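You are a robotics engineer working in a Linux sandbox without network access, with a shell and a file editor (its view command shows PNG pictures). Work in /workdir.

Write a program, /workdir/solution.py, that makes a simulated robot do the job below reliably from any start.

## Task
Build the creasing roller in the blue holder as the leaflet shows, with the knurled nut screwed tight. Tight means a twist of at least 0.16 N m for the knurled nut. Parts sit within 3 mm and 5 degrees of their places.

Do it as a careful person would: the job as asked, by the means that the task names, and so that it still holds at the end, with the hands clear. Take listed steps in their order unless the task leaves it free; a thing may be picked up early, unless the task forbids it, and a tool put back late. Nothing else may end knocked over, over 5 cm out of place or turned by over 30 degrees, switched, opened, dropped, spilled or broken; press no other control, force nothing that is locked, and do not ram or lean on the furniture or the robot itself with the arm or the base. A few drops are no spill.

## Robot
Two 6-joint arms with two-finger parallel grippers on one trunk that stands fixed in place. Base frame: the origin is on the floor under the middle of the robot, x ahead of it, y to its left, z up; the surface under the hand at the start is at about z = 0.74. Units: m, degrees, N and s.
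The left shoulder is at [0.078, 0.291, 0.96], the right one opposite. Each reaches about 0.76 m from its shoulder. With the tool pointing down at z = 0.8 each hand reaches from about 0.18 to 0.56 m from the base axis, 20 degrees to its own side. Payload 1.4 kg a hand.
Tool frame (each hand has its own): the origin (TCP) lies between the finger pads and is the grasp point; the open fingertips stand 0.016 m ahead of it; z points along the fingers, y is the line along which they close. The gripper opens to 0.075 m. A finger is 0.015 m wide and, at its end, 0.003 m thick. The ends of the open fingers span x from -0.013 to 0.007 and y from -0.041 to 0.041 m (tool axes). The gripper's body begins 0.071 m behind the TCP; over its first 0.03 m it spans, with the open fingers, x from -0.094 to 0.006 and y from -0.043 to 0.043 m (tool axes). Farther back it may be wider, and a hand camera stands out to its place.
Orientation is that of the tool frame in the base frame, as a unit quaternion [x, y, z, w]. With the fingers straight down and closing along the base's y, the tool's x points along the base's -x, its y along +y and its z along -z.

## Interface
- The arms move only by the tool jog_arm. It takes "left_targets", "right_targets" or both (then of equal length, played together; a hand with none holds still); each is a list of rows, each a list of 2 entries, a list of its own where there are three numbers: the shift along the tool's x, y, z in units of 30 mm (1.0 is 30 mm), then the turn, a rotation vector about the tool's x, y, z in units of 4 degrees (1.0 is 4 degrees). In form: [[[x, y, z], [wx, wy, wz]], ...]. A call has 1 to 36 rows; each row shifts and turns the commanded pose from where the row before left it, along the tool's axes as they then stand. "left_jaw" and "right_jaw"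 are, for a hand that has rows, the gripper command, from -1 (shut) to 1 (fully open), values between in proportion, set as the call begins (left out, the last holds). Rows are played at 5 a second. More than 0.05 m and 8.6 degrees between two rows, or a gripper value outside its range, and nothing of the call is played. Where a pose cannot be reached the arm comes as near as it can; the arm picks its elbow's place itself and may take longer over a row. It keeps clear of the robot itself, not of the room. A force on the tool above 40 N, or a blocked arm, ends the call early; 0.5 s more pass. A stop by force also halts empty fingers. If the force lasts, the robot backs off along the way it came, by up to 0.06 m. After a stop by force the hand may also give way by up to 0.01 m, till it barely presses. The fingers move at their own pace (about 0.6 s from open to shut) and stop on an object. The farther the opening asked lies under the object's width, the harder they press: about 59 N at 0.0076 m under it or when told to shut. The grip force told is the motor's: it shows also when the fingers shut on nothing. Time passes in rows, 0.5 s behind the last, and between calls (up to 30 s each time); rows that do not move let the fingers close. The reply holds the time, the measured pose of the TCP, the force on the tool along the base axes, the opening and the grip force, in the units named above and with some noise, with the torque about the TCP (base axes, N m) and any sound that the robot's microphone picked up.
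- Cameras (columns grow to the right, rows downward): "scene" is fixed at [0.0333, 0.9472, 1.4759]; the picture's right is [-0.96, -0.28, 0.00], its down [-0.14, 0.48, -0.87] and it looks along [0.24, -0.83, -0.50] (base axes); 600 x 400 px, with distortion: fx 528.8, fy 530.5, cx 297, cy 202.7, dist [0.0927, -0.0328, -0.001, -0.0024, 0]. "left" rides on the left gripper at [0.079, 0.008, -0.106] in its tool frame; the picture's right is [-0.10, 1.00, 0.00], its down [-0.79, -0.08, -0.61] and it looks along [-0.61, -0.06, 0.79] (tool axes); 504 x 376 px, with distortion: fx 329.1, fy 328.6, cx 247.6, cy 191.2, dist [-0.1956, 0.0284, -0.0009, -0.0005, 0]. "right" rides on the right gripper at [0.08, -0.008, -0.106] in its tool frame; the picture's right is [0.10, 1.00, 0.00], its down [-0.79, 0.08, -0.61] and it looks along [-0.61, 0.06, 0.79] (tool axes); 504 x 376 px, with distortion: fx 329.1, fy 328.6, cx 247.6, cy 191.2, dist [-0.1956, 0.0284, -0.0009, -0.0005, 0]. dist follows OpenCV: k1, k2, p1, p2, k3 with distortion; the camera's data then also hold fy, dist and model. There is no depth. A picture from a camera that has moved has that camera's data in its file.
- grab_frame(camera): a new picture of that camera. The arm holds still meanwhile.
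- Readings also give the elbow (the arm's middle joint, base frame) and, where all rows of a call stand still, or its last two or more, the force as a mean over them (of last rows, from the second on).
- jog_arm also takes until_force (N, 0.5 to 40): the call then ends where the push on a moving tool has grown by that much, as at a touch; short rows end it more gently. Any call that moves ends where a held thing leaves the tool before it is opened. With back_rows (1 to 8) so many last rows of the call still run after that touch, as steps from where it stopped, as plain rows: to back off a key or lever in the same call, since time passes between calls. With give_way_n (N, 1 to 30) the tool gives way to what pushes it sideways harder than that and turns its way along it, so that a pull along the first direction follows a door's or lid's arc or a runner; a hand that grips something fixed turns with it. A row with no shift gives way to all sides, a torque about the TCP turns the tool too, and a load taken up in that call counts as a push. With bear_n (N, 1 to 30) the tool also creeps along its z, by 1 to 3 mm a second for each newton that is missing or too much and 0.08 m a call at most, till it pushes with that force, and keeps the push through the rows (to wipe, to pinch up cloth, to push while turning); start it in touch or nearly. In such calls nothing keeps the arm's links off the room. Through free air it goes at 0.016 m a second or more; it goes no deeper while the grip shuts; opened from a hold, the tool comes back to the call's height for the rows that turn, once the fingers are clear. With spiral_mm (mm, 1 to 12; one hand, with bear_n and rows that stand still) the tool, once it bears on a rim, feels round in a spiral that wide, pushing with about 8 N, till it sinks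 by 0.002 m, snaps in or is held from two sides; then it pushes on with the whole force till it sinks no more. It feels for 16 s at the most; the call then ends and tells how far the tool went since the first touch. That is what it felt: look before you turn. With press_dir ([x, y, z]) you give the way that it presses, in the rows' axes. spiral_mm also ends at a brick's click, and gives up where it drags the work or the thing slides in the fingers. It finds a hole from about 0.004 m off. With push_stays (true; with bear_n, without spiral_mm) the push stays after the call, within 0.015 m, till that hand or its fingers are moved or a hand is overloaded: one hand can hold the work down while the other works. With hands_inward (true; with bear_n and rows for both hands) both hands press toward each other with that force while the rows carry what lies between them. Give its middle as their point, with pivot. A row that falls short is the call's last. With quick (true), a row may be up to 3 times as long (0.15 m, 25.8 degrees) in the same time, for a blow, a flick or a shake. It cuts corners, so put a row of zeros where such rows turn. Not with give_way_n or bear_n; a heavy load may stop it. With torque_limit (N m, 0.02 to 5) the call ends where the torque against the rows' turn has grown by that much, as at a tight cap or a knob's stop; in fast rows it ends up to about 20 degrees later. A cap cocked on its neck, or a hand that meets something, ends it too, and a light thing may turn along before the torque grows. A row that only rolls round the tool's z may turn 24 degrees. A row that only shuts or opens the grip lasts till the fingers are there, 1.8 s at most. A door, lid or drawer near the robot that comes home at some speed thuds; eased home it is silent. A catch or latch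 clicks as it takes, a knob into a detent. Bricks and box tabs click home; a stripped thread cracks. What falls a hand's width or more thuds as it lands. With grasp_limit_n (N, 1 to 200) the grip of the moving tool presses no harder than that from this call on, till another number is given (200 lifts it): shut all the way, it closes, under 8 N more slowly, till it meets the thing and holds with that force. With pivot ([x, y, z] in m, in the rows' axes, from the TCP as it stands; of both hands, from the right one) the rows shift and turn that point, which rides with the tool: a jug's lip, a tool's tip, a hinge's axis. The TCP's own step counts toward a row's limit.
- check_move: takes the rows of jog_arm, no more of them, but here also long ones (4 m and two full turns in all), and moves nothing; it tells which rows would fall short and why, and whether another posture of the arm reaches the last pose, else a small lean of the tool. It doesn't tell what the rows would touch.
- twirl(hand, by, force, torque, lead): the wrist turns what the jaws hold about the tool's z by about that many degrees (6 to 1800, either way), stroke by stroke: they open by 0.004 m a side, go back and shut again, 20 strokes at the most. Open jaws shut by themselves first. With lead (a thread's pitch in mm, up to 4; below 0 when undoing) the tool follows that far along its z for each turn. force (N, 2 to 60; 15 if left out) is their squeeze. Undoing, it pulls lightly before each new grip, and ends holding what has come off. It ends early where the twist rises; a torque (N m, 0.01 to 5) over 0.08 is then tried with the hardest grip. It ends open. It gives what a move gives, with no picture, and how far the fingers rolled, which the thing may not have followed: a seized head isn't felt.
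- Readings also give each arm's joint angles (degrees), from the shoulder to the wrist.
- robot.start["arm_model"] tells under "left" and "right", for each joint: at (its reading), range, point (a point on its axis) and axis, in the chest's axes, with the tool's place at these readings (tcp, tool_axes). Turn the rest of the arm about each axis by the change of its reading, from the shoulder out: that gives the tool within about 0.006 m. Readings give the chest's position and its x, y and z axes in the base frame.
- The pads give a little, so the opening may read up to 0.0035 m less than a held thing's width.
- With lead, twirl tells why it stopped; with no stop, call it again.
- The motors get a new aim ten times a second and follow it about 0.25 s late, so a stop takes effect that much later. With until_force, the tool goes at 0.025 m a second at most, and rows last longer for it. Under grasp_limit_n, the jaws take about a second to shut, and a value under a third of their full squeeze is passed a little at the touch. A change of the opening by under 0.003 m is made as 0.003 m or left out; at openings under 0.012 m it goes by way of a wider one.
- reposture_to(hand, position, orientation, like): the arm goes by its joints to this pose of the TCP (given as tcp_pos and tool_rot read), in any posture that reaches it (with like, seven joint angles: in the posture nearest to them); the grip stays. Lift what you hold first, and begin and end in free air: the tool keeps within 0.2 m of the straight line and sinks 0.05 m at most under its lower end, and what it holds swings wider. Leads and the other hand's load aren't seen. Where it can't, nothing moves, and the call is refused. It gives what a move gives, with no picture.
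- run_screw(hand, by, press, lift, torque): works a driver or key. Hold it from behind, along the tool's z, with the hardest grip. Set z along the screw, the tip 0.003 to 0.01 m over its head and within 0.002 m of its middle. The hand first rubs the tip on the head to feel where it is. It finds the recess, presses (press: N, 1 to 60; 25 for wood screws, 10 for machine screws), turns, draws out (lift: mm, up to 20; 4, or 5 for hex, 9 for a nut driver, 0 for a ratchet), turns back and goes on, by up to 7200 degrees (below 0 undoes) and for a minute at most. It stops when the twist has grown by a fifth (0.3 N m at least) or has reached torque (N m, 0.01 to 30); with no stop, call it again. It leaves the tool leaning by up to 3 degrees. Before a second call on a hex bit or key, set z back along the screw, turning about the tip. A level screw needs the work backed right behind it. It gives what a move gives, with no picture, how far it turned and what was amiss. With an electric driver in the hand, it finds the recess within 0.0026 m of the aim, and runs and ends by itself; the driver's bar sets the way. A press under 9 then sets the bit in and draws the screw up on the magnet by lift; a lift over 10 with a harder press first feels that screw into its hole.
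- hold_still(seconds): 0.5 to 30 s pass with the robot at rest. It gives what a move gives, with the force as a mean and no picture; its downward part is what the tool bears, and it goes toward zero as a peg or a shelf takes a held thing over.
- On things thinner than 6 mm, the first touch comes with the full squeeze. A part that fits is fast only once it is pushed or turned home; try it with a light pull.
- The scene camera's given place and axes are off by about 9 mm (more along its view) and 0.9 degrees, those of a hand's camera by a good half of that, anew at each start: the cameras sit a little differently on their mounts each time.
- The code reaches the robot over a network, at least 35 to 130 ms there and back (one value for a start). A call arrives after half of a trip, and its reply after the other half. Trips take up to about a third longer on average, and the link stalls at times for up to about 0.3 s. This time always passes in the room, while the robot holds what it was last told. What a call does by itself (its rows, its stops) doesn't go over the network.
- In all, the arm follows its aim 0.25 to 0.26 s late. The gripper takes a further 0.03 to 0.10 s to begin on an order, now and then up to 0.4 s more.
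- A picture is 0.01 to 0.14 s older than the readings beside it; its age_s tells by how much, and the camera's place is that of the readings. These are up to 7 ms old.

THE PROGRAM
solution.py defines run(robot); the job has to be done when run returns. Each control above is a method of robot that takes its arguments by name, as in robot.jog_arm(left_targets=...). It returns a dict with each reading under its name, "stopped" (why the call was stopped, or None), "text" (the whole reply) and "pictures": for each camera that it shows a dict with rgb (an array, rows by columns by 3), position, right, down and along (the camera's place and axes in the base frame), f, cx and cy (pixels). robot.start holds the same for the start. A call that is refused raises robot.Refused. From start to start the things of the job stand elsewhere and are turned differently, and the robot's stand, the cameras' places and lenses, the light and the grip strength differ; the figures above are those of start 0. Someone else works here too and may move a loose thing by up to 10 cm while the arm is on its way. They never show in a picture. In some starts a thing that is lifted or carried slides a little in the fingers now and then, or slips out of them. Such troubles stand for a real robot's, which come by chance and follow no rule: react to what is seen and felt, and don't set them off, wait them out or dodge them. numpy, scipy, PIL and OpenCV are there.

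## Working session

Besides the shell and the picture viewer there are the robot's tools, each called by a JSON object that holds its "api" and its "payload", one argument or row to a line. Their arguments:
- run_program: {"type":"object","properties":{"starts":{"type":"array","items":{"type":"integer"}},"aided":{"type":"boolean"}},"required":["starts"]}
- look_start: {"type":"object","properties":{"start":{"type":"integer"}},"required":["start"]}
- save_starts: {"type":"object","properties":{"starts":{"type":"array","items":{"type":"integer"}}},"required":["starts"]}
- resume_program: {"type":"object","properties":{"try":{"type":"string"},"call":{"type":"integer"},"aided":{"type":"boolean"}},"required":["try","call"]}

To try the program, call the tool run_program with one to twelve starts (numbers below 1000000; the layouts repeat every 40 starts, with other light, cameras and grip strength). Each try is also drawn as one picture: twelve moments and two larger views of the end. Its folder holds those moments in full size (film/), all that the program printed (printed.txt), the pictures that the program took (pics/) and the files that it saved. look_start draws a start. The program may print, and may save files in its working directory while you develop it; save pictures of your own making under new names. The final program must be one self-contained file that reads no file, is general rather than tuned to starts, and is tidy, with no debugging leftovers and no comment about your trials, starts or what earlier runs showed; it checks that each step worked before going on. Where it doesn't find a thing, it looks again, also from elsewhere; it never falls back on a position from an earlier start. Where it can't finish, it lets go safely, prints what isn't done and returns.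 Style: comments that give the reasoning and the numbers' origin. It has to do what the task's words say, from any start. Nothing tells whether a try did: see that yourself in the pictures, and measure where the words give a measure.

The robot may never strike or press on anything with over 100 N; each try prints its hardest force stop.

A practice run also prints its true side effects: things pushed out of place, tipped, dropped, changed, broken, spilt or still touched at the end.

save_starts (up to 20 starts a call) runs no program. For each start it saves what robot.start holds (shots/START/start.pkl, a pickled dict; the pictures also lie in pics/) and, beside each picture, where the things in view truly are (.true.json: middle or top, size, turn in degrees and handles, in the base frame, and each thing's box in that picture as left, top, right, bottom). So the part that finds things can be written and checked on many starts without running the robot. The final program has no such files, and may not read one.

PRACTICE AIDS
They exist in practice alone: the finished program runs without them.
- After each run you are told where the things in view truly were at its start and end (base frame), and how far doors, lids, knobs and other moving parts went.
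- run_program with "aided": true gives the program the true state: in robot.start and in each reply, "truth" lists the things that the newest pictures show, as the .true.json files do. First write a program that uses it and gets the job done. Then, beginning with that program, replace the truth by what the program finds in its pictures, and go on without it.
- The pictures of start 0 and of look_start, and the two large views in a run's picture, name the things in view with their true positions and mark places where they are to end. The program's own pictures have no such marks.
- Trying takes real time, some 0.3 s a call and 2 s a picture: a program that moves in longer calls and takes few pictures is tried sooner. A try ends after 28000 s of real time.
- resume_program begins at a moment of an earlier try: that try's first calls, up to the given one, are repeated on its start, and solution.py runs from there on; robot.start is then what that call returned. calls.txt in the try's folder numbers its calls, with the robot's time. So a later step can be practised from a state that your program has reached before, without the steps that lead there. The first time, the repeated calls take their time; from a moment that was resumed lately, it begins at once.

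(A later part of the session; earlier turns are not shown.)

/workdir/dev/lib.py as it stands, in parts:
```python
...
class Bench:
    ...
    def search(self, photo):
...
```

```bash
cd /workdir; cat src/e_job.py
```

```text
# ----------------------------------------------------------------------------------------
# The bench: looking it over, getting about on it, choosing grips.
# ----------------------------------------------------------------------------------------
# The left hand's views (x, y, yaw, tilt); the right hand's are their mirror images. Together
# they show all of the mat within reach about three times, from varied postures.
SURVEY = ((0.28, 0.18, -15, 0), (0.44, 0.18, -15, 10), (0.40, 0.12, -75, 10),
          (0.40, 0.36, -90, -10), (0.32, 0.12, 45, 0), (0.40, 0.0, 75, -20),
          (0.44, 0.24, 90, -20))
SURVEY_LEVEL = 0.97             # the fingertips pass 5 cm over the spindle
PARKING = (0.25, 0.38, 1.0)
HANDY = (0.31, 0.0)             # both hands reach here with ease
HOLDER_TOP = TABLE + 0.034
TIP_LEVEL = HOLDER_TOP - FOOT + TIP
SPINDLE_GRIP = TIP - 0.058      # on the smooth shaft, with the tip clear of the gripper's body
NUT_OPENING = 0.043


def holding(tilt, height):
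    """The tool's pose in the frame of an upright thing that it holds at this height."""
    return pose(height * UP - leaning(tilt) @ PAD, leaning(tilt))


def holding_ring(kind, tilt, spare=0.0025):
    """The same for a ring, with the fingers' lowest corner at least spare over its bottom."""
    slant = np.radians(abs(tilt))
    return holding(tilt, max(spare + 0.005 * np.cos(slant) + 0.006 * np.sin(slant),
                             kind.height / 2))


# pick and place are the yaws (degrees) of the thing's frame where it is taken and put.
Plan = namedtuple("Plan", "cost hand grip opening pick place")


class Bench:
    def __init__(self, robot):
        self.chart = Map(robot.start)
        self.hands = [Hand(robot, name, self.chart) for name in self.chart.arms]
        self.mat = None
        self.front = ((0.0,), (0.53,))      # till the leaflets are seen, they may be that near
        self.holder = None
        self.in_block = True
        self.built = []                     # (radius, top) of what stands in the holder
        self.tip_shift = np.zeros(3)

    # -- Looking ---------------------------------------------------------------------------

    def marks(self, kind):
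        """Where things of a kind were seen and not missed since, the best known first."""
        return sorted((m for m in self.chart.marks if m.kind is kind and not m.gone),
                      key=lambda m: -m.seen)

    def frame(self, mark, z=TABLE):
        return raised(placed(self.chart.place(mark)), z)

    def axis(self, z):
        """The point of the mounted spindle at a level; it may lean a little in its socket."""
        return (self.frame(self.holder, z)[:3, 3]
                + self.tip_shift * (z - HOLDER_TOP) / (TIP_LEVEL - HOLDER_TOP))

    def shoot(self, hand):
        photo, view = hand.photo()
        if hand.opening > WIDE - 0.0004:
            self.chart.note_fingertips(hand.name, photo)
        return photo, view

    def search(self, photo):
        boxes = []
        # Under the roller, too little of the holder shows to go by.
        for kind in (BLOCK,) if self.built else (HOLDER, BLOCK):
            known = self.marks(kind)[:1] if self.holder else []
            box = known and trace_box(photo, kind, self.chart.place(known[0]), known=True)
            if not box and not (known and kind is HOLDER):
                box = find_box(photo, kind)
            boxes += [box] if box else []
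        return boxes + find_rings(photo)

    def look(self, hand):
        """Takes a picture and brings the map and the hand's own pose up to date with it."""
        photo, view = self.shoot(hand)
        plain = photo.free.copy()
        if hand.held:
            photo.hide(carried(hand.tool_in(photo), hand.load)[:, :3], 15)
        bottom = HOLDER_TOP
        for radius, top in self.built:
            photo.hide(apply(self.frame(self.holder, 0),
                             np.vstack([circle(radius, bottom), circle(radius, top)])))
            bottom = top
        self.chart.add(view, photo, self.search(photo))
        hand.slack, photo.free, photo.sightings = view.slack, plain, view.sightings
        return photo

    def lookouts(self, swing=0):
        return [(hand, spun(hand.side * yaw + swing, (x, hand.side * y, SURVEY_LEVEL))
                 @ pose(rotation=leaning(tilt)))
                for hand in self.hands for x, y, yaw, tilt in SURVEY]

    def survey(self):
        shots = []
        for swing in (0, 15):
            for hand, target in self.lookouts(swing):
                if hand.reach(target, hand.arm.zero) is not None:
                    self.travel(hand, target)
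                    shots.append(self.shoot(hand))
            self.chart.calibrate(shots, self.search)
            if self.marks(HOLDER):
                break
        else:
            raise Trouble("the holder is nowhere to be seen")
        self.holder = self.marks(HOLDER)[0]
        self.mat = bare_mat([photo for photo, _ in shots])
        self.front = leaflet_front(*self.mat)

    def find(self, kind, near):
        """A mark for a thing. If it has none, the views that show near best come first."""
        def offside(lookout):
            eye = lookout[1] @ lookout[0].arm.seat
            return -unit(np.append(near[:2], TABLE) - eye[:3, 3]) @ eye[:3, 2]

        for hand, target in sorted(self.lookouts(), key=offside) + self.lookouts(-15):
            if self.marks(kind):
                break
            if hand.reach(target, hand.arm.zero) is not None:
                note("  hunting", kind.name, hand.name)
                hand.jaws(WIDE)
                self.travel(hand, target)
                self.look(hand)
        if not self.marks(kind):
            raise Trouble("the %s is nowhere to be seen" % kind.name)
        return self.marks(kind)[0]

    def sight(self, hand, mark):
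        """Looks for a thing at its mark; returns the mark it has now, or None if it's away."""
        photo = self.look(hand)
        for other, _ in photo.sightings:
            if (other.kind is mark.kind and
                    np.linalg.norm((self.chart.place(other) - self.chart.place(mark))[:2]) < 0.005):
                return other
        # From less than 33 degrees up a bore hardly shows; only bare mat would tell then.
        top = self.frame(mark, TABLE + mark.kind.height)
        if not mark.gone and unit((photo.camera.pose - top)[:3, 3])[2] < 0.55:
            return mark
        note("  not there", mark.kind.name, self.chart.place(mark))
        mark.gone = True
        return None

    # -- Getting about ---------------------------------------------------------------------

    def posts(self, but=None, spindle=True):
        posts = list(FIXTURES)
        for mark in self.chart.marks:
            if mark.gone or mark is but:
                continue
            frame, kind = self.frame(mark, 0), mark.kind
            if isinstance(kind, Ring):
                posts.append(Post(frame, (0, 0), kind.radius, TABLE + kind.height))
                continue
            posts.append(Post(frame, (kind.half, kind.half), 0, TABLE + kind.height))
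            if kind is BLOCK and self.in_block:
                posts.append(Post(frame, (0, 0), SHAFT_RADIUS, TABLE + kind.height - FOOT + TIP))
            if kind is HOLDER:
                # Its ears run along y, whichever quarter turn the mark has.
                quarters = round(self.chart.place(mark)[2] / (np.pi / 2))
                posts.append(Post(frame @ spun(-90 * quarters), (0.012, 0.052), 0, TABLE + 0.012))
                posts += [Post(frame, (0, 0), radius, top) for radius, top in self.built if spindle]
        return posts

    def overhead(self, hand, angles):
        """Angles that bring the hand and its load high above all, drawn in as reach needs."""
        tool = hand.tool(angles)
        lowest = carried(tool, np.vstack([hand_balls(WIDE), hand.load]))[:, 2].min()
        tool = raised(tool, max(0.935 - lowest, 0))
        inward = np.append(unit(hand.arm.shoulder[:2] - tool[:2, 3]), 0)
        for pull in np.arange(0, 0.3, 0.02):
            found = hand.reach(pose(pull * inward) @ tool, angles)
            if found is not None:
                return [found]
        return []

    def route(self, hand, goal):
        """The way through joint angles to a goal: straight if that is clear, else over the top."""
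        shape, posts = np.vstack([hand_balls(hand.opening), hand.load]), self.posts()
        start = hand.angles
        rise, sink = (self.overhead(hand, angles) for angles in (start, goal))

        def room(angles):
            balls = hand.balls(angles, shape)
            return min(clearance(balls, posts, self.front), balls[:, 2].min() - TABLE)

        enough = min(0.018, 0.8 * room(start), 0.8 * room(goal))
        options = []
        for stops in ([], sink, rise, rise + sink):
            stops, way = [start, *stops, goal], [start]
            for a, b in zip(stops, stops[1:]):
                # Even steps of at most 3 cm and 6 degrees of the tool.
                tools = [hand.arm.chain(a + t * (b - a))[6] for t in np.linspace(0, 1, 7)]
                count = 6 * max(max(np.linalg.norm(g[:3]) / 0.03, np.linalg.norm(g[3:]) / 0.105)
                                for g in map(gap, tools, tools[1:]))
                way += list(np.linspace(a, b, int(count) + 2)[1:])
            options.append((min(room(q) for a, b in zip(way, way[1:])
                                for q in ((a + b) / 2, b)), way))
            if options[-1][0] >= enough:
                break
        least, way = max(options, key=lambda option: option[0])
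        if least < min(enough, 0.004) - 0.001:
            raise Trouble("no clear way for the %s hand" % hand.name)
        return way

    def travel(self, hand, target):
        for other in self.hands:
            if other is not hand:
                self.park(other)
        self.drive(hand, target)

    def drive(self, hand, target):
        goal = hand.reach(target, hand.arm.zero, 0.4)
        if goal is None:
            raise Trouble("a place is out of the %s hand's reach" % hand.name)
        hand.slack = np.zeros(6)
        for _ in range(3):
            if hand.jog_through(self.route(hand, goal)):
                return
            hand.slide(raised(hand.pose, 0.02))
        raise Trouble("the %s arm was stopped on its way" % hand.name)

    def park(self, hand):
        target = pose(np.multiply(PARKING, (1, hand.side, 1)), leaning(0))
        if np.linalg.norm(gap(hand.pose, target)[:3]) > 0.04:
            self.drive(hand, target)

    # -- Choosing a grip -------------------------------------------------------------------

    def stance(self, hand, frame, grip, lifts, opening, posts):
        """The cost of working at these heights over a frame with this grip; None if it can't."""
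        angles, shape, room = hand.arm.zero, hand_balls(opening), 1.0
        for lift in lifts:
            angles = hand.reach(raised(frame, lift) @ grip, angles)
            if angles is None:
                return None
            room = min(room, clearance(hand.balls(angles, shape), posts, self.front))
        if room < 0.003:
            return None
        # A bent elbow and a wrist near its middle place the hand best.
        elbow = min(angles[2], hand.true_angles(angles)[2])
        return (max(0.015 - room, 0) / 0.004 + (angles[5] / 1.2) ** 2
                + max(np.radians(50) - elbow, 0) / 0.2)

    def plan_spindle(self, block):
        source = self.frame(block, TABLE + BLOCK.height - FOOT)
        socket = self.frame(self.holder, HOLDER_TOP - FOOT)
        plans = []
        for hand, tilt in product(self.hands, (15, 25, 35, 45, 55)):
            grip = holding(tilt, SPINDLE_GRIP)
            # The foot fits the socket every quarter turn.
            for yaw in range(0, 90, 15):
                both = []
                for frame, but in ((source, block), (socket, None)):
                    ahead = hand.bearing(frame[:3, 3]) - np.degrees(turn_vector(frame[:3, :3])[2])
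                    first = yaw + 90 * np.floor((ahead - yaw) / 90)
                    options = [(self.stance(hand, frame @ spun(a), grip, (0.045, 0), 0.05,
                                            self.posts(but)), a) for a in (first, first + 90)]
                    both += sorted((cost, a) for cost, a in options if cost is not None)[:1]
                if len(both) == 2:
                    plans.append(Plan(both[0][0] + both[1][0] + tilt / 15, hand, grip, 0.05,
                                      both[0][1], both[1][1]))
        return min(plans, key=lambda plan: plan.cost, default=None)

    def best_stance(self, hand, place, grip, lifts, opening, posts):
        """(cost, yaw) of the best way to turn the hand about a round thing, or None."""
        best = None
        for offset in (0, 15, -15, 30, -30, 45, -45, 60, -60, 75, -75, 90, -90, 105, -105):
            if best and best[0] < (np.radians(abs(offset)) / 1.2) ** 2:
                break
            yaw = hand.bearing(place) + offset
            cost = self.stance(hand, spun(yaw, place), grip, lifts, opening, posts)
            if cost is not None and (best is None or cost < best[0]):
                best = (cost, yaw)
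        return best

    def plan_ring(self, mark, goal, lifts, tilts):
        """The cheapest hand and tilt that take a ring from its mark to a goal, or None."""
        kind, best = mark.kind, None
        # Among close neighbours the fingers open less far.
        for opening in (2 * kind.radius + 0.02, 2 * kind.radius + 0.009):
            for tilt, hand in product(tilts, self.hands):
                grip, cost = holding_ring(kind, tilt), abs(tilt - 10) / 10
                if best and best.cost < cost:
                    continue
                place = self.best_stance(hand, goal, grip, lifts, opening, self.posts(mark, False))
                pick = place and self.best_stance(hand, self.frame(mark)[:3, 3], grip, (0.05, 0),
                                                  opening, self.posts(mark))
                if pick and (best is None or cost + pick[0] + place[0] < best.cost):
                    best = Plan(cost + pick[0] + place[0], hand, grip, opening, pick[1], place[1])
            if best:
                break
        return best

    def plan_strokes(self):
        """The hand and grip that turn the nut farthest in one go, and the first and last yaw."""
        options, tip, posts = [], self.axis(TIP_LEVEL), self.posts(spindle=False)
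        for hand, tilt in product(self.hands, range(10, 45, 5)):
            grip, ends = holding_ring(NUT, tilt, 0.0045), []
            for way in (1, -1):
                yaws = hand.bearing(tip) + way * np.arange(0, 91, 6)
                fits = [self.stance(hand, spun(yaw, tip), grip, (-NUT_ENTRY,), NUT_OPENING, posts)
                        is not None for yaw in yaws]
                ends.append(yaws[max((fits + [False]).index(False) - 1, 0)])
            options.append((ends[0] - ends[1] - 2 * tilt, hand, grip, *ends))
        return max(options, key=lambda option: (option[3] - option[4] >= 48, option[0]))[1:]

    def free_spot(self, near):
        """The place on the mat nearest to near that has room for a ring and the fingers."""
        points, bare = self.mat
        spots = points[bare > 0.035]
        posts = self.posts()
        for spot in spots[np.argsort(np.linalg.norm(spots[:, :2] - near[:2], axis=1))][::3]:
            if (clearance(np.array([[*spot, 0.0]]), posts, self.front) > 0.055
                    and np.linalg.norm(spot - self.axis(TABLE)) > 0.11):
                return spot
        raise Trouble("there is no room on the mat")
```

```bash
cd /workdir; cat src/f_steps.py src/z_dev.py
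```

```text
# ----------------------------------------------------------------------------------------
# The job itself.
# ----------------------------------------------------------------------------------------
BACK = pose((-0.05, 0, 0.03))   # the way by which open fingers leave the spindle
TRIES = 8
# The nut's bore catches the tip from 1.4 mm off. If that fails twice, the aim is varied,
# most along the camera's view (x), where it is least sure.
AIMS = 0.0016 * np.array([(0, 0), (0, 0), (1, 0), (-1, 0), (0, 0), (0, 1), (0, -1), (2, 0), (-2, 0),
                          (0, 0), (1, 1), (-1, -1), (1, -1), (-1, 1), (0, 0)])
# A hand that leans by more than 30 degrees sees too little of the bore in its fingers to aim
# it. A ring that needs such a lean, or one toward the robot, is first put down elsewhere.
DIRECT_TILTS = (10, 15, 20, 0, 25, 30)
ALL_TILTS = (10, 0, 20, -10, 30, 35, -20, 40, 45, 50)


class Job(Bench):

    # -- Holding ---------------------------------------------------------------------------

    def measure_held(self, hand, standing=False):
        """Takes a picture and brings the grip up to date with it; returns the picture."""
        photo, held = self.look(hand), hand.held
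        seen = held.measure(photo, hand.tool_in(photo), standing)
        note("  held", *held.last, "at", (hand.pose @ inverse(held.grip))[:3, 3] * 1e3, truth(self, held.kind.name))
        if not seen:
            raise Trouble("the %s sits badly in the fingers" % held.kind.name)
        return photo

    def grasp(self, hand, kind, frame, width):
        """Shuts the fingers on a thing that stands at a frame; says whether they have it."""
        hand.jaws(0)
        note("  grasp", hand.opening)
        # The pads give, so the opening reads about 1 mm less than the width.
        if abs(hand.opening + 0.001 - width) > 0.003:
            return False
        hand.held = Held(kind, inverse(frame) @ hand.pose, hand.opening)
        try:
            if kind is SPINDLE or frame[2, :3] @ hand.pose[:3, 2] < -np.cos(np.radians(33)):
                self.measure_held(hand, standing=True)
        except Trouble:
            return False
        return True

    def set_down(self, hand, spot, yaw):
        """Stands what the hand holds on the mat."""
        held = hand.held
        self.travel(hand, spun(yaw, spot + 0.04 * UP) @ held.grip)
        hand.slide(spun(yaw, spot + 0.015 * UP) @ held.grip, 0.008)
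        hand.sink(spun(yaw, spot - 0.01 * UP) @ held.grip, push=0.007)
        hand.jaws(held.width + 0.02)
        hand.slide(raised(hand.pose, 0.05), 0.01)
        self.look(hand)

    def sits(self, photo, kind, level):
        """Whether a picture shows a part's top round the spindle, with its bottom at a level."""
        middle = self.axis(level + kind.height)
        toward = unit((photo.camera.pose[:3, 3] - middle) * (1, 1, 0))
        face = np.vstack([circle(0.0085), circle(kind.radius - 0.004)])
        # The shaft hides a strip of the far half.
        face = face[(face @ toward > 0) | (abs(face @ np.cross(UP, toward)) > 0.008)]
        points = middle + face + np.vstack([np.zeros(3), circle(0.002, count=8)])[:, None]
        shown = photo.shows(points)
        tinted = has_tint(sample(photo.tones, photo.camera.project(points)), kind.tint) & shown
        shares = tinted.sum(1) / np.maximum(shown.sum(1), len(face) / 2)
        note("  sits", kind.name, round(shares.max(), 2), round(shown.mean(), 2), truth(self, kind.name))
        return shares.max() > 0.75

    def inspect(self, hand, kind, level):
        """The same from where the hand is and, in case of doubt, from other sides."""
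        if self.sits(self.look(hand), kind, level):
            return True
        spot = self.axis(level + kind.height + 0.05)
        for offset in (0, 35, -35):
            target = spun(hand.bearing(spot) + offset, spot) @ pose((-0.07, 0, 0)) @ holding(25, 0)
            if hand.reach(target, hand.arm.zero) is not None:
                self.travel(hand, target)
                if self.sits(self.look(hand), kind, level):
                    return True
        return False

    # -- The spindle -----------------------------------------------------------------------

    def take_spindle(self):
        near, level = self.axis(TABLE), TABLE + BLOCK.height - FOOT
        for _ in range(TRIES):
            block = self.find(BLOCK, near)
            near, plan = self.chart.place(block), self.plan_spindle(block)
            if plan is None:
                raise Trouble("no hand can take the spindle to the holder")
            hand = plan.hand
            note("spindle", hand.name, round(plan.cost, 2), round(np.degrees(np.arcsin(plan.grip[0, 2]))))

            def source():
                return self.frame(block, level) @ spun(plan.pick)

            hand.jaws(plan.opening)
            self.travel(hand, source() @ BACK @ plan.grip)
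            block = self.sight(hand, block)
            if not block:
                continue
            hand.slide(raised(source(), 0.008) @ plan.grip, 0.01)
            block = self.sight(hand, block)
            if block:
                hand.sink(source() @ plan.grip)
                hand.settle(source() @ plan.grip, 0.0007, 0.002)
                # The block is loose, and may shift a little in the grip and again in the lift.
                block = self.chart.mark(BLOCK, self.chart.place(block))
                if self.grasp(hand, SPINDLE, source(), 2 * SHAFT_RADIUS):
                    self.chart.mark(BLOCK, self.chart.place(block))
                    self.in_block = False
                    hand.slide(raised(hand.pose, 0.045), 0.004)
                    return plan
                hand.jaws(plan.opening)
            hand.slide(hand.pose @ inverse(plan.grip) @ BACK @ plan.grip)
        raise Trouble("the spindle could not be gripped")

    def mount_spindle(self):
        plan = self.take_spindle()
        hand, held = plan.hand, plan.hand.held

        def over(lift):
            return self.frame(self.holder, HOLDER_TOP - FOOT + lift) @ spun(plan.place) @ held.grip

        self.travel(hand, over(FOOT + 0.028))
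        for _ in range(TRIES):
            self.measure_held(hand)
            hand.slide(over(FOOT + 0.012), 0.005)
            hand.sink(over(FOOT + 0.003))
            self.measure_held(hand)
            hand.settle(over(FOOT + 0.003), 0.0004, 0.0025)
            note("  aimed", gap(over(0), hand.pose)[:3] * 1e3)
            rest = hand.sink(over(FOOT - 0.008), 0.003)
            if rest > 0.004:
                hand.feel(0.003)
                rest = -gap(hand.pose, over(FOOT - 0.008))[2]
                note("  felt", rest * 1e3)
            if rest < 0.004 and hand.sink(over(-0.001), 0.005) < 0.005:
                break
            hand.slide(raised(hand.pose, 0.02), 0.005)
        else:
            raise Trouble("the spindle's foot would not go into the socket")
        hand.jaws(plan.opening)
        hand.slide(over(0) @ inverse(held.grip) @ BACK @ held.grip, 0.01)
        self.built = [(FLANGE_RADIUS, HOLDER_TOP - FOOT + FLANGE), (SHAFT_RADIUS, TIP_LEVEL)]
        if not self.inspect(hand, SPINDLE, HOLDER_TOP - FOOT):
            raise Trouble("the spindle does not stand in the holder")

    # -- The rings -------------------------------------------------------------------------

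    def pick(self, mark, plan):
        """Takes a ring off the mat; says whether the hand has it."""
        hand, kind = plan.hand, mark.kind

        def source():
            return spun(plan.pick, self.frame(mark)[:3, 3])

        def clear():
            return mark and self.stance(hand, source(), plan.grip, (0,), plan.opening - 0.002,
                                        self.posts(mark)) is not None

        hand.jaws(plan.opening)
        self.travel(hand, raised(source(), 0.05) @ plan.grip)
        mark = self.sight(hand, mark)
        if not clear():
            return False
        hand.slide(raised(source(), kind.height / 2 + 0.012) @ plan.grip, 0.008)
        mark = self.sight(hand, mark)
        if clear():
            hand.sink(source() @ plan.grip, 0.008)
            hand.settle(source() @ plan.grip, 0.001, 0.002)
            mark.gone = True
            if not self.grasp(hand, kind, source(), 2 * kind.radius):
                hand.jaws(plan.opening)
        hand.slide(raised(hand.pose, max(TABLE + 0.06 - hand.pose[2, 3], 0.001)), 0.01)
        return hand.held is not None

    def fetch(self, kind, near):
        """Gets a ring into a hand that can bring it over the spindle; returns the plan."""
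        for _ in range(TRIES):
            mark = self.find(kind, near)
            near, spot = self.chart.place(mark), None
            plan = self.plan_ring(mark, self.axis(TIP_LEVEL), (0.022, -0.05), DIRECT_TILTS)
            if plan is None:
                spot = self.free_spot(HANDY)
                plan = self.plan_ring(mark, spot, (0.04, 0), ALL_TILTS)
            if plan is None:
                raise Trouble("no hand can get at the %s" % kind.name)
            note(kind.name, plan.hand.name, round(plan.cost, 2), round(np.degrees(np.arcsin(plan.grip[0, 2]))), spot)
            if self.pick(mark, plan):
                if spot is None:
                    return plan
                self.set_down(plan.hand, spot, plan.place)
                near = spot
        raise Trouble("the %s could not be gripped" % kind.name)

    def thread_on(self, plan, level):
        """Brings the held ring over the tip and down the spindle, as near to a level as it goes."""
        hand, held = plan.hand, plan.hand.held
        kind = held.kind

        def over(lift, x=0.0, y=0.0):
            return spun(plan.place, self.axis(TIP_LEVEL)) @ pose((x, y, lift)) @ held.grip

        self.travel(hand, over(0.022, y=kind.radius + 0.018))
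        for attempt, aim in enumerate(AIMS):
            if attempt % 3 == 0:
                # From beside it, one picture shows both the ring and the tip.
                hand.slide(over(0.022, y=kind.radius + 0.018), 0.01)
                tip = find_tip(self.measure_held(hand), self.axis(TIP_LEVEL))
                if tip is not None:
                    self.tip_shift += tip - self.axis(TIP_LEVEL)
                note("  tip", tip is not None, self.tip_shift * 1e3, self.axis(TIP_LEVEL) * 1e3, truth(self, "spindle"))
                hand.slide(over(0.022), 0.01)
            hand.slide(over(0.013, *aim), 0.005)
            hand.sink(over(0.005, *aim))
            self.measure_held(hand)
            hand.settle(over(0.003, *aim), 0.0005, 0.0015)
            note("  aimed", gap(over(0), hand.pose)[:3] * 1e3)
            if hand.sink(over(-0.009, *aim), 0.003) < 0.004:
                break
            note("  on the tip")
            hand.slide(over(0.022), 0.005)
        else:
            raise Trouble("the %s would not go over the tip" % kind.name)
        # The tip must stay 5 mm short of the gripper's body; the ring slides the rest.
        depth = min(TIP_LEVEL - level - 0.001,
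                    apply(held.grip, PAD)[2] - 0.076 / held.grip[2, 2] - 0.011)
        rest = hand.sink(over(-min(depth, 0.03)), 0.005), hand.sink(over(-depth), 0.012)
        note("  down", np.array(rest) * 1e3, round(depth, 4))
        hand.jaws(2 * kind.radius + 0.016)
        hand.slide(hand.pose @ inverse(held.grip) @ BACK @ held.grip, 0.01)

    def stack(self, kind):
        level = TIP_LEVEL - NUT_ENTRY if kind is NUT else self.built[-2][1]
        near = HANDY
        for _ in range(TRIES):
            try:
                plan = self.fetch(kind, near)
                self.thread_on(plan, level)
                if not self.inspect(plan.hand, kind, level):
                    raise Trouble("the %s has not gone down to its place" % kind.name)
                break
            except Slipped as slip:
                note(slip)
                hand, near = slip.hand, slip.hand.pose[:3, 3]
                hand.jaws(WIDE)
                hand.slide(raised(hand.pose, 0.03), 0.01)
                # It may have fallen right onto the spindle.
                if (np.linalg.norm((near - self.axis(TIP_LEVEL))[:2]) < 0.03
                        and self.inspect(hand, kind, level)):
                    break
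        else:
            raise Trouble("the %s keeps slipping out of the fingers" % kind.name)
        self.built.insert(-1, (kind.radius, level + kind.height))

    # -- The nut ---------------------------------------------------------------------------

    def screw_nut(self):
        hand, grip, first, last = self.plan_strokes()
        note("strokes", hand.name, round(np.degrees(np.arcsin(grip[0, 2]))), first, last)
        seat, turned, snug = self.built[-3][1], 0.0, False

        def at(yaw, lift=0.0):
            level = max(TIP_LEVEL - NUT_ENTRY - PITCH * turned / 360, seat)
            return spun(yaw, self.axis(TIP_LEVEL) + (level + lift - TIP_LEVEL) * UP) @ grip

        def yaw_now():
            frame = hand.pose @ inverse(grip)
            return np.degrees(np.arctan2(frame[1, 0], frame[0, 0]))

        middle = (first + last) / 2
        hand.jaws(NUT_OPENING)
        self.travel(hand, at(middle, 0.03))
        self.look(hand)
        hand.slide(at(middle, 0.008), 0.008)
        hand.sink(at(middle))
        # The nut has about six turns to go, and up to one more before its thread takes.
        while turned < 10 * 360:
            yaws = np.linspace(yaw_now(), first, int(abs(first - yaw_now()) / 7) + 2)
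            hand.follow([hand.pose] + [at(yaw) for yaw in yaws[1:]])
            self.look(hand)
            hand.settle(at(first), 0.001, 0.0015, 3)
            hand.jaws(0)
            if abs(hand.opening - 2 * NUT.radius) > 0.003:
                raise Trouble("the fingers missed the nut")
            if snug and self.tighten(hand, [at(yaw) for yaw in np.arange(first, last, -2)[:36]]):
                break
            if not snug:
                # Aiming 2 mm low presses the nut into its thread with about 2 N.
                snug = not hand.follow([at(first)] + [at(yaw, -0.002 - PITCH * (first - yaw) / 360)
                                                      for yaw in np.arange(first - 6, last - 1, -6)],
                                       torque_limit=0.2)
            else:
                snug = False
            note("  stroke", round(turned), round(yaw_now()), gap(at(yaw_now()), hand.pose)[:3] * 1e3,
                 hand.reply[hand.name + "_ft_torque"], snug, truth(self, NUT.name))
            turned += first - yaw_now()
            hand.jaws(NUT_OPENING)
        else:
            raise Trouble("the nut turns without getting tight")
        hand.jaws(NUT_OPENING)
        hand.slide(raised(hand.pose, 0.03), 0.01)
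        if not self.inspect(hand, NUT, seat):
            raise Trouble("the nut is stiff, but not down on the collar")

    def tighten(self, hand, poses):
        """Turns on in small steps; says whether the twist has passed 0.16 N m for sure."""
        twists = []
        for step in zip(poses, poses[1:]):
            hand.follow(step)
            twists.append(hand.reply[hand.name + "_ft_torque"][2])
            if twists[-1] > 0.42:
                break
        note("  twists", twists)
        # The wrist's friction adds up to 0.1 N m to the reading.
        return len(twists) > 1 and np.mean(twists[-2:]) > 0.16 + 0.1

    def let_go(self):
        """Leaves nothing in the fingers, and both hands out of the way."""
        for hand in self.hands:
            if hand.held:
                spot = self.free_spot(HANDY)
                self.set_down(hand, spot, hand.bearing(spot))
            elif hand.opening < WIDE - 0.002:
                hand.jaws(min(hand.opening + 0.012, WIDE))
            self.park(hand)


def run(robot):
    job = Job(robot)
    steps = [("look the bench over", job.survey),
             ("put the spindle into the holder", job.mount_spindle),
             *[("put the %s on" % kind.name, partial(job.stack, kind)) for kind in (*STACK, NUT)],
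             ("screw the nut tight", job.screw_nut),
             ("take the hands away", job.let_go)]
    for number, (name, step) in enumerate(steps):
        try:
            step()
            mark_step(job, number)
        except (Trouble, robot.Refused) as trouble:
            print("Could not %s: %s." % (name, trouble))
            print("Not done: %s." % "; ".join(name for name, _ in steps[number:]))
            try:
                job.let_go()
            except (Trouble, robot.Refused) as trouble:
                print("Could not take the hands away: %s." % trouble)
            return
    print("The creasing roller is built and its nut is tight.")


# DEV ONLY
NOTES = []
ROBOT = [None]


def note(*words):
    with open("notes.txt", "a") as f:
        print(len(getattr(ROBOT[0], "log", [0])) - 1, *words, file=f)


def truth(job, name):
    name = {"spindle": "steel spindle"}.get(name, name)
    return [(t["centre"], t["tilt"], t["yaw"]) for t in getattr(ROBOT[0], "truth", None) or [] if t["name"] == name]


def mark_step(job, number):
    import pickle
    robot = job.hands[0].robot
    for h in job.hands:
        h.robot = None
    pickle.dump(job, open("job_%d.pkl" % number, "wb"))
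    for h in job.hands:
        h.robot = robot
    note("checkpoint", number, robot.log[-1][2].get("clock"))
```

```bash
cd /workdir; tail -12 runs/031_start211/notes.txt | cut -c1-260; echo; for k in "on the tip" stray "not there" hunting slipped stopped felt; do echo "== $k"; grep -H "$k" runs/031_start*/notes.txt | cut -c1-200; done; cat dev/pics.py dev/t_at.py
```

```text
162   held [ 0.22 -0.97  0.    0.    6.47] 1.0 at [ 466.47 -100.32  739.93] [([0.469, -0.097, 0.747], 0, 63.0), ([0.5, -0.234, 0.747], 0, 91.0)]
166   held [-0.01 -0.01  0.    0.    6.48] 1.0 at [454.68 134.11 928.45] [([0.456, 0.137, 0.935], 1, 79.0), ([0.5, -0.234, 0.747], 0, 91.0)]
166   tip True [ 0.56 -0.24  0.  ] [436.34  96.91 904.4 ] [([0.437, 0.1, 0.828], 0, -90.0)]
172   held [-0.01  0.    0.    0.    6.48] 1.0 at [435.36  95.98 908.5 ] [([0.437, 0.099, 0.915], 0, 79.0), ([0.5, -0.234, 0.747], 0, 91.0)]
177   aimed [-0.34  0.03  2.5 ]
191   down [-1.67 -1.36] 0.0813
194   sits creasing wheel 1.0 1.0 [([0.437, 0.1, 0.821], 0, 79.0), ([0.5, -0.234, 0.747], 0, 91.0)]
194 checkpoint 4 None
194 long spacer left 0.13 10 None
204   grasp 0.0248
205   held [ 0.77 -0.16  0.    0.    6.36] 0.825 at [280.12 199.39 739.8 ] [([0.281, 0.202, 0.756], 0, 41.0)]
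209   held [ 0.07  8.02  3.58 -5.89  6.33] 0.25 at [450.63 124.07 927.56] [([0.451, 0.127, 0.943], 0, 67.0)]

== on the tip
runs/031_start205/notes.txt:314   on the tip
runs/031_start208/notes.txt:343   on the tip
== stray
runs/031_start204/notes.txt:49   stray holder
runs/031_start208/notes.txt:154   stray spindle block
runs/031_start209/notes.txt:48   stray holder
== not there
runs/031_start204/notes.txt:142   not there creasing wheel [0.59 0.12 0.  ]
runs/031_start211/notes.txt:111   not there short spacer [0.3  0.11 0.  ]
== hunting
runs/031_start207/notes.txt:257   hunting creasing wheel right
runs/031_start207/notes.txt:260   hunting creasing wheel left
runs/031_start207/notes.txt:264   hunting creasing wheel right
runs/031_start207/notes.txt:268   hunting creasing wheel left
runs/031_start207/notes.txt:272   hunting creasing wheel right
runs/031_start212/notes.txt:200   hunting long spacer left
runs/031_start212/notes.txt:218   hunting long spacer left
runs/031_start212/notes.txt:234   hunting long spacer left
== slipped
runs/031_start204/notes.txt:155 the creasing wheel slipped out of the fingers
== stopped
runs/031_start202/notes.txt:424   stopped: stopped in row 23 (left hand): the torque grew by the amount asked; the commanded pose is now the measured one
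runs/031_start203/notes.txt:431   stopped: stopped in row 3 (right hand): the torque grew by the amount asked; the commanded pose is now the measured one
runs/031_start204/notes.txt:155   stopped: stopped in row 4 (right hand): the held thing left the tool; the commanded pose is now the measured one
runs/031_start205/notes.txt:419   stopped: stopped in row 3 (left hand): the torque grew by the amount asked; the commanded pose is now the measured one
runs/031_start206/notes.txt:432   stopped: stopped in row 31 (left hand): the torque grew by the amount asked; the commanded pose is now the measured one
runs/031_start207/notes.txt:500   stopped: stopped in row 3 (left hand): the torque grew by the amount asked; the commanded pose is now the measured one
runs/031_start208/notes.txt:461   stopped: stopped in row 3 (right hand): the torque grew by the amount asked; the commanded pose is now the measured one
runs/031_start209/notes.txt:420   stopped: stopped in row 3 (right hand): the torque grew by the amount asked; the commanded pose is now the measured one
runs/031_start210/notes.txt:429   stopped: stopped in row 1 (right hand): the force on the tool passed its limit at 40 N (the readings are from after the stop); the commanded pose is now the measured 
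runs/031_start210/notes.txt:466   stopped: stopped in row 3 (right hand): the torque grew by the amount asked; the commanded pose is now the measured one
runs/031_start212/notes.txt:481   stopped: stopped in row 31 (left hand): the torque grew by the amount asked; the commanded pose is now the measured one
runs/031_start213/notes.txt:452   stopped: stopped in row 3 (right hand): the torque grew by the amount asked; the commanded pose is now the measured one
== felt
"""pics.py RUN:CALL ... -> /workdir/v/a.png ; optional crop=x0,y0,x1,y1 zoom=n cols=n"""
import sys,pickle,numpy as np,cv2
opts=dict(a.split('=') for a in sys.argv[1:] if '=' in a); cache={}; tiles=[]; run=None
for a in sys.argv[1:]:
    if '=' in a: continue
    if ':' in a: run,a=a.split(':')
    if run not in cache: cache[run]=pickle.load(open(f'/workdir/runs/{run}/log.pkl','rb'))
    i=int(a)
    while cache[run][i][0]!='grab_frame': i-=1
    im=np.ascontiguousarray(list(cache[run][i][2]['pictures'].values())[0]['rgb'][...,::-1])
    if 'crop' in opts: x0,y0,x1,y1=map(int,opts['crop'].split(',')); im=im[y0:y1,x0:x1]
    z=float(opts.get('zoom',1)); im=cv2.resize(im,None,fx=z,fy=z,interpolation=cv2.INTER_CUBIC)
    cv2.putText(im,f'{run} {i}',(4,14),0,0.5,(0,255,255),1); tiles.append(im)
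c=int(opts.get('cols',3)); c=min(c,len(tiles))
while len(tiles)%c: tiles.append(np.zeros_like(tiles[0]))
cv2.imwrite(opts.get('out','/workdir/v/a.png'),np.vstack([np.hstack(tiles[i:i+c]) for i in range(0,len(tiles),c)]))
"""replay from a checkpoint and stop at given looks"""
import sys,time; sys.path.insert(0,'/workdir/dev')
import lib; from lib import *
from tap import *
lib.note=lambda *w: None; lib.mark_step=lambda *a: None
def checkpoints(run): return {int(l.split()[2]):int(l.split()[0]) for l in open(f'/workdir/runs/{run}/notes.txt') if ' checkpoint ' in l}
def steps(job): return [job.survey,job.mount_spindle,*[partial(job.stack,k) for k in (*STACK,NUT)],job.screw_nut,job.let_go]
def state(run,call):
    """job at the last checkpoint before call, with hands fed up to call; returns job, hand (ready to shoot that call)"""
    cp=checkpoints(run); tag=max(t for t,c in cp.items() if c<call); r=Replay(run); J=restore(r,run,tag); r.log=r.all[:call]
    for n,k,rep in r.all[cp[tag]+1:call]:
        if n=='jog_arm':
            for h in J.hands:
                if h.name+'_targets' in k: h.read(rep)
    h=[h for h in J.hands if h.name==r.all[call][1]['camera']][0]; h.slack=np.zeros(6)
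    return J,h,r.all[call][2]['pictures'][h.name]['rgb']
```

```bash
cd /workdir; python dev/pics.py 031_start204:213 031_start204:217 cols=2; grep -h "held" runs/031_start*/notes.txt | awk '{print}' | python -c "
import sys,re
for l in sys.stdin:
    m=re.search(r'\] ([0-9.]+) at',l)
    if m and float(m.group(1))<0.85: print(l[:170].rstrip())
"
```

```text
44   held [-0.08  0.05  0.    0.   12.78] 0.8 at [487.37  93.69 808.31] [([0.487, 0.098, 0.885], 1, -90.0)]
201   held [-0.06 -0.02  0.    0.    6.41] 0.8 at [502.21 121.08 925.27] [([0.501, 0.126, 0.941], 0, -62.0)]
217   held [ -0.54  -0.84  -0.63 -11.97   6.42] 0.325 at [449.82 130.75 928.71] [([0.452, 0.129, 0.945], 0, -99.0)]
40   held [ 0.78 -0.41  0.    0.   12.8 ] 0.825 at [445.45 117.67 747.28] [([0.446, 0.118, 0.824], 0, -102.0)]
43   held [-0.03 -0.16  0.    0.   12.85] 0.775 at [389.13  -3.31 808.24] [([0.387, -0.001, 0.885], 1, -90.0)]
49   held [ 0.   -0.06  0.    0.   12.84] 0.8 at [388.65  -1.7  807.71] [([0.388, 0.001, 0.884], 0, -90.0)]
209   held [-0.86 -1.1   0.    0.    5.78] 0.7 at [498.22 -65.63 740.45] [([0.498, -0.064, 0.757], 0, 84.0)]
255   held [-0.3  -0.22  0.    0.    5.76] 0.55 at [ 206.8  -232.82  740.  ] [([0.387, 0.0, 0.821], 0, 168.0), ([0.206, -0.231, 0.747], 0, -52.0)]
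288   held [-0.6   0.15  0.    0.    5.94] 0.725 at [ 206.04 -232.74  740.27] [([0.387, 0.0, 0.821], 0, 168.0), ([0.206, -0.231, 0.747], 0, -52.0)]
49   held [ 0.07 -0.07  0.    0.   12.83] 0.8 at [385.08 -53.86 776.68] [([0.387, -0.051, 0.853], 0, -90.0)]
41   held [ 0.9  -0.32  0.    0.   12.86] 0.8 at [476.51 129.83 747.08] [([0.479, 0.123, 0.824], 0, -66.0)]
48   held [ 0.03  0.01  0.    0.   12.96] 0.8 at [487.03 -47.44 775.75] [([0.486, -0.049, 0.853], 0, -90.0)]
44   held [ 0.08  0.01  0.    0.   12.96] 0.825 at [436.5   94.57 803.36] [([0.437, 0.098, 0.88], 0, -90.0)]
205   held [ 0.77 -0.16  0.    0.    6.36] 0.825 at [280.12 199.39 739.8 ] [([0.281, 0.202, 0.756], 0, 41.0)]
209   held [ 0.07  8.02  3.58 -5.89  6.33] 0.25 at [450.63 124.07 927.56] [([0.451, 0.127, 0.943], 0, 67.0)]
49   held [-0.1   0.05  0.    0.   12.8 ] 0.8 at [387.92   1.84 805.76] [([0.388, 0.0, 0.883], 1, -90.0)]
198   held [ 0.25 -0.22  0.    0.    6.12] 0.6 at [460.58  45.61 739.96] [([0.462, 0.044, 0.756], 0, 81.0)]
216   held [-0.24 -0.85  0.    0.    6.22] 0.6 at [461.54  45.99 740.32] [([0.462, 0.044, 0.756], 1, 82.0)]
232   held [ 0.66 -0.08  0.    0.    6.14] 0.625 at [461.16  45.08 739.85] [([0.463, 0.043, 0.756], 0, 82.0)]
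250   held [-0.16 -1.41  0.    0.    6.2 ] 0.7 at [461.29  42.82 740.23] [([0.463, 0.041, 0.756], 0, 83.0)]
254   held [ 0.21 -0.11  0.    0.    6.38] 0.775 at [407.71  21.97 927.51] [([0.409, 0.021, 0.943], 0, 58.0)]
260   held [0.   0.02 0.   0.   6.38] 0.75 at [384.74   0.46 909.53] [([0.386, 0.0, 0.925], 0, 58.0)]
336   held [ 0.02  0.   -2.01  0.89  6.47] 0.825 at [361.68  27.27 921.7 ] [([0.362, 0.026, 0.928], 2, -122.0)]
343   held [-0.04 -0.02  0.    0.    6.49] 0.825 at [387.18   0.46 910.06] [([0.388, -0.001, 0.916], 3, -123.0)]
39   held [-0.08  0.31  0.    0.   12.64] 0.8 at [374.81  23.82 748.06] [([0.375, 0.022, 0.824], 0, -78.0)]
115   held [0.62 0.47 0.   0.   6.48] 0.775 at [ 213.22 -106.67  740.07] [([0.213, -0.109, 0.748], 0, -65.0)]
```

```bash
cd /workdir; python dev/pics.py 031_start204:213 031_start204:217 031_start211:205 031_start211:209 031_start212:198 031_start212:254 031_start207:255 031_start207:288  crop=150,150,350,330 zoom=2 cols=4
```

```text
(no output)
```

View /workdir/v/a.png

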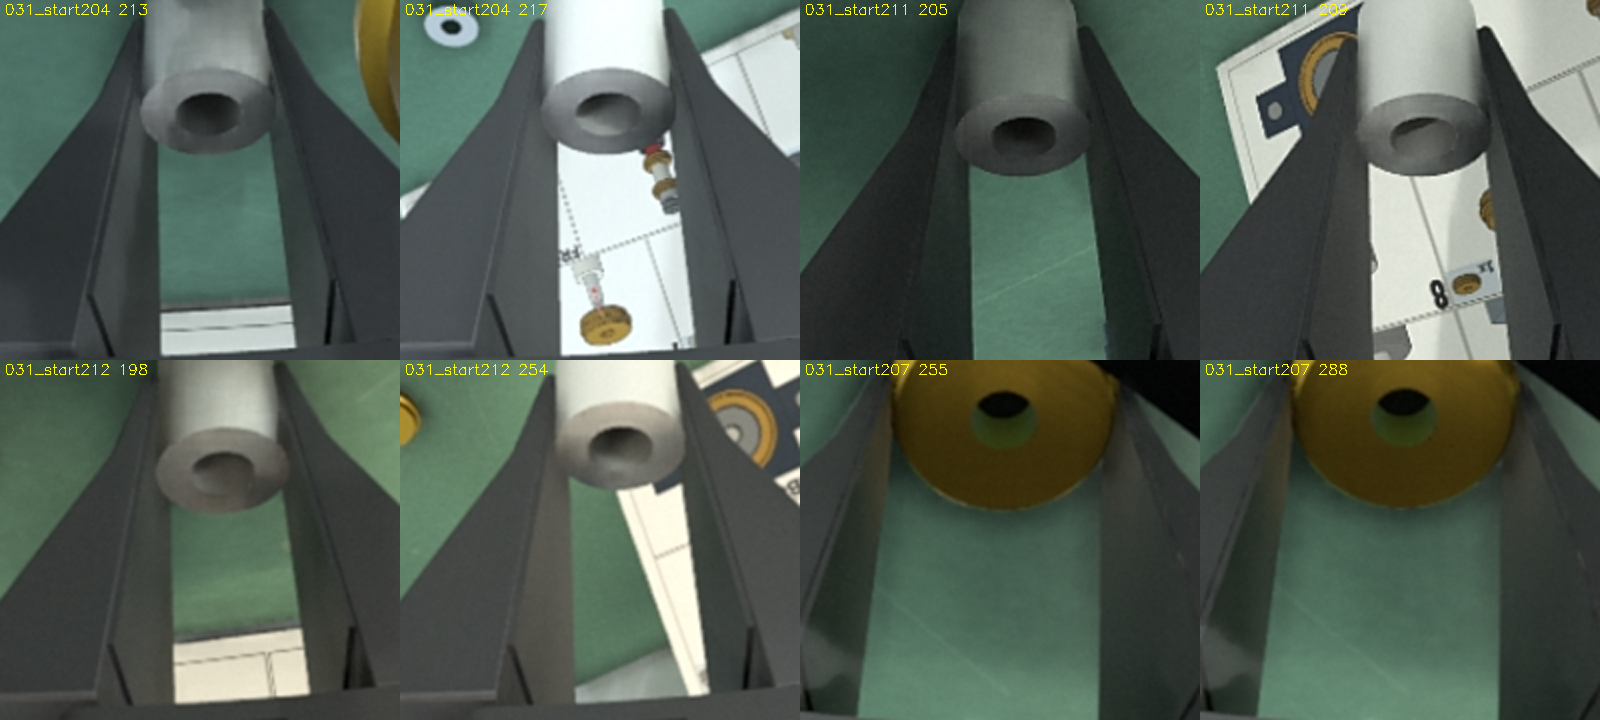

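```bash
cd /workdir; cat dev/tap.py dev/main.py dev/build.sh dev/final.py dev/ed.py; sed -n '/^4[12]/p' runs/031_start210/notes.txt | cut -c1-220; grep -n "^42[5-9]\|^43[0-2]" runs/031_start210/calls.txt | cut -c1-200
```

```text
import pickle, sys, os, traceback
import numpy as np
np.set_printoptions(precision=2,suppress=True,linewidth=170)
class Tap:
    """Logs all calls so that a run can be replayed offline."""
    def __init__(s,robot): s._r=robot; s.start=robot.start; s.Refused=robot.Refused; s.log=[('start',{},robot.start)]; s.truth=robot.start.get('truth')
    def __getattr__(s,n):
        f=getattr(s._r,n)
        def call(**k):
            r=f(**k); s.log.append((n,k,r))
            if r.get('truth'): s.truth=r['truth']
            return r
        return call
    def save(s): pickle.dump(s.log,open('log.pkl','wb'))
class End(BaseException): pass
class Replay:
    class Refused(Exception): pass
    def __init__(s,run,upto=10**9): s.all=pickle.load(open(f'/workdir/runs/{run}/log.pkl','rb')); s.start=s.all[0][2]; s.log=s.all[:1]; s.upto=min(upto,len(s.all)-1); s.truth=s.start.get('truth')
    def __getattr__(s,n):
        def call(**k):
            i=len(s.log)
            if i>s.upto or s.all[i][0]!=n: raise End(i,n)
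            s.log.append(s.all[i]); r=s.all[i][2]
            if r.get('truth'): s.truth=r['truth']
            return r
        return call
    def save(s): pass
class Hybrid(Tap):
    """Answers the first calls from an earlier run's log, then goes on with the real robot."""
    def __init__(s,robot,run,upto):
        s.old=pickle.load(open(f'/workdir/runs/{run}/log.pkl','rb'))[:upto+1]; s._r=robot; s.Refused=robot.Refused; s.start=s.old[0][2]; s.log=s.old[:1]; s.truth=s.start.get('truth')
    def skip(s): s.log=list(s.old)
    def __getattr__(s,n):
        def call(**k):
            i=len(s.log)
            if i<len(s.old):
                assert s.old[i][0]==n,(i,n); k,r=s.old[i][1:]
            else: r=getattr(s._r,n)(**k)
            s.log.append((n,k,r))
            if r.get('truth'): s.truth=r['truth']
            return r
        return call
def tr(robot,name): return [(x['centre'],x['tilt'],x.get('yaw')) for x in robot.truth or [] if x['name']==name]
def checkpoint(J,robot,tag):
    J.robot=None
    for h in J.hands: h.robot=None
    pickle.dump(J,open(f'job_{tag}.pkl','wb')); print('checkpoint',tag,len(robot.log)-1)
    J.robot=robot
    for h in J.hands: h.robot=robot
def restore(robot,run,tag):
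    J=pickle.load(open(f'/workdir/runs/{run}/job_{tag}.pkl','rb')); J.robot=robot
    for h in J.hands: h.robot=robot
    import lib
    K={k.name:k for k in lib.STACK+(lib.NUT,lib.HOLDER,lib.BLOCK)}
    for m in J.chart.marks: m.kind=K[m.kind.name]
    return J
def extra(r): return [l for l in r['text'].split('\n') if not l.startswith(('left','right','chest','clock','truth'))]
import sys; sys.path.insert(0,'/workdir/dev')
import lib
from tap import *
def run(robot):
    robot=Tap(robot); lib.ROBOT[0]=robot
    try: lib.run(robot)
    finally: robot.save()
#!/bin/bash
cat /workdir/src/[a-z]_*.py > /workdir/dev/lib.py
"""lib.py without the dev notes -> /workdir/dev/final_solution.py"""
import ast,glob,re
src=''.join(open(f).read() for f in sorted(glob.glob('/workdir/src/[a-y]_*.py')))
tree=ast.parse(src); drop=set()
def dev(n):
    if isinstance(n,ast.Expr) and isinstance(n.value,ast.Call) and getattr(n.value.func,'id','') in('note','mark_step'): return True
    return isinstance(n,ast.If) and not n.orelse and all(map(dev,n.body))
for n in ast.walk(tree):
    if dev(n): drop|=set(range(n.lineno,n.end_lineno+1))
out=''.join(l for i,l in enumerate(src.splitlines(True),1) if i not in drop and not l.rstrip().endswith('# DEV'))
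assert not re.search(r'\bnote\(|\btruth\(|DEV',out); ast.parse(out)
open('/workdir/dev/final_solution.py','w').write(out); print(out.count('\n'),'lines; longest',max(map(len,out.split('\n'))))
def sub(path, old, new, count=1):
    path='/workdir/src/'+path
    s=open(path).read()
    assert s.count(old)>=1,(path,old)
    open(path,'w').write(s.replace(old,new,count))
def between(path, a, b, new):
    path='/workdir/src/'+path
    s=open(path).read(); i=s.index(a); j=s.index(b,i) if b else len(s)
    open(path,'w').write(s[:i]+new+s[j:])
41   grasp 0.0109
42   held [ 0.74  0.38  0.    0.   12.82] 0.875 at [484.95 121.22 747.23] [([0.484, 0.119, 0.824], 0, -73.0)]
415   stroke 1151 -41 [ 1.99 -2.51 -1.39] [0.01, -0.02, 0.1] False [([0.488, -0.051, 0.898], 1, 134.0)]
422   stroke 1294 -41 [ 2.28 -2.92 -1.09] [-0.03, -0.02, 0.03] False [([0.488, -0.051, 0.897], 0, -10.0)]
429   stopped: stopped in row 1 (right hand): the force on the tool passed its limit at 40 N (the readings are from after the stop); the commanded pose is now the measured one
425:425 713.0 s grab_frame
426:426 714.5 s jog_arm
427:427 715.5 s jog_arm
428:428 716.5 s jog_arm
429:429 717.5 s jog_arm
430:430 723.5 s jog_arm
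431:431 724.5 s jog_arm
432:432 730.0 s jog_arm
```

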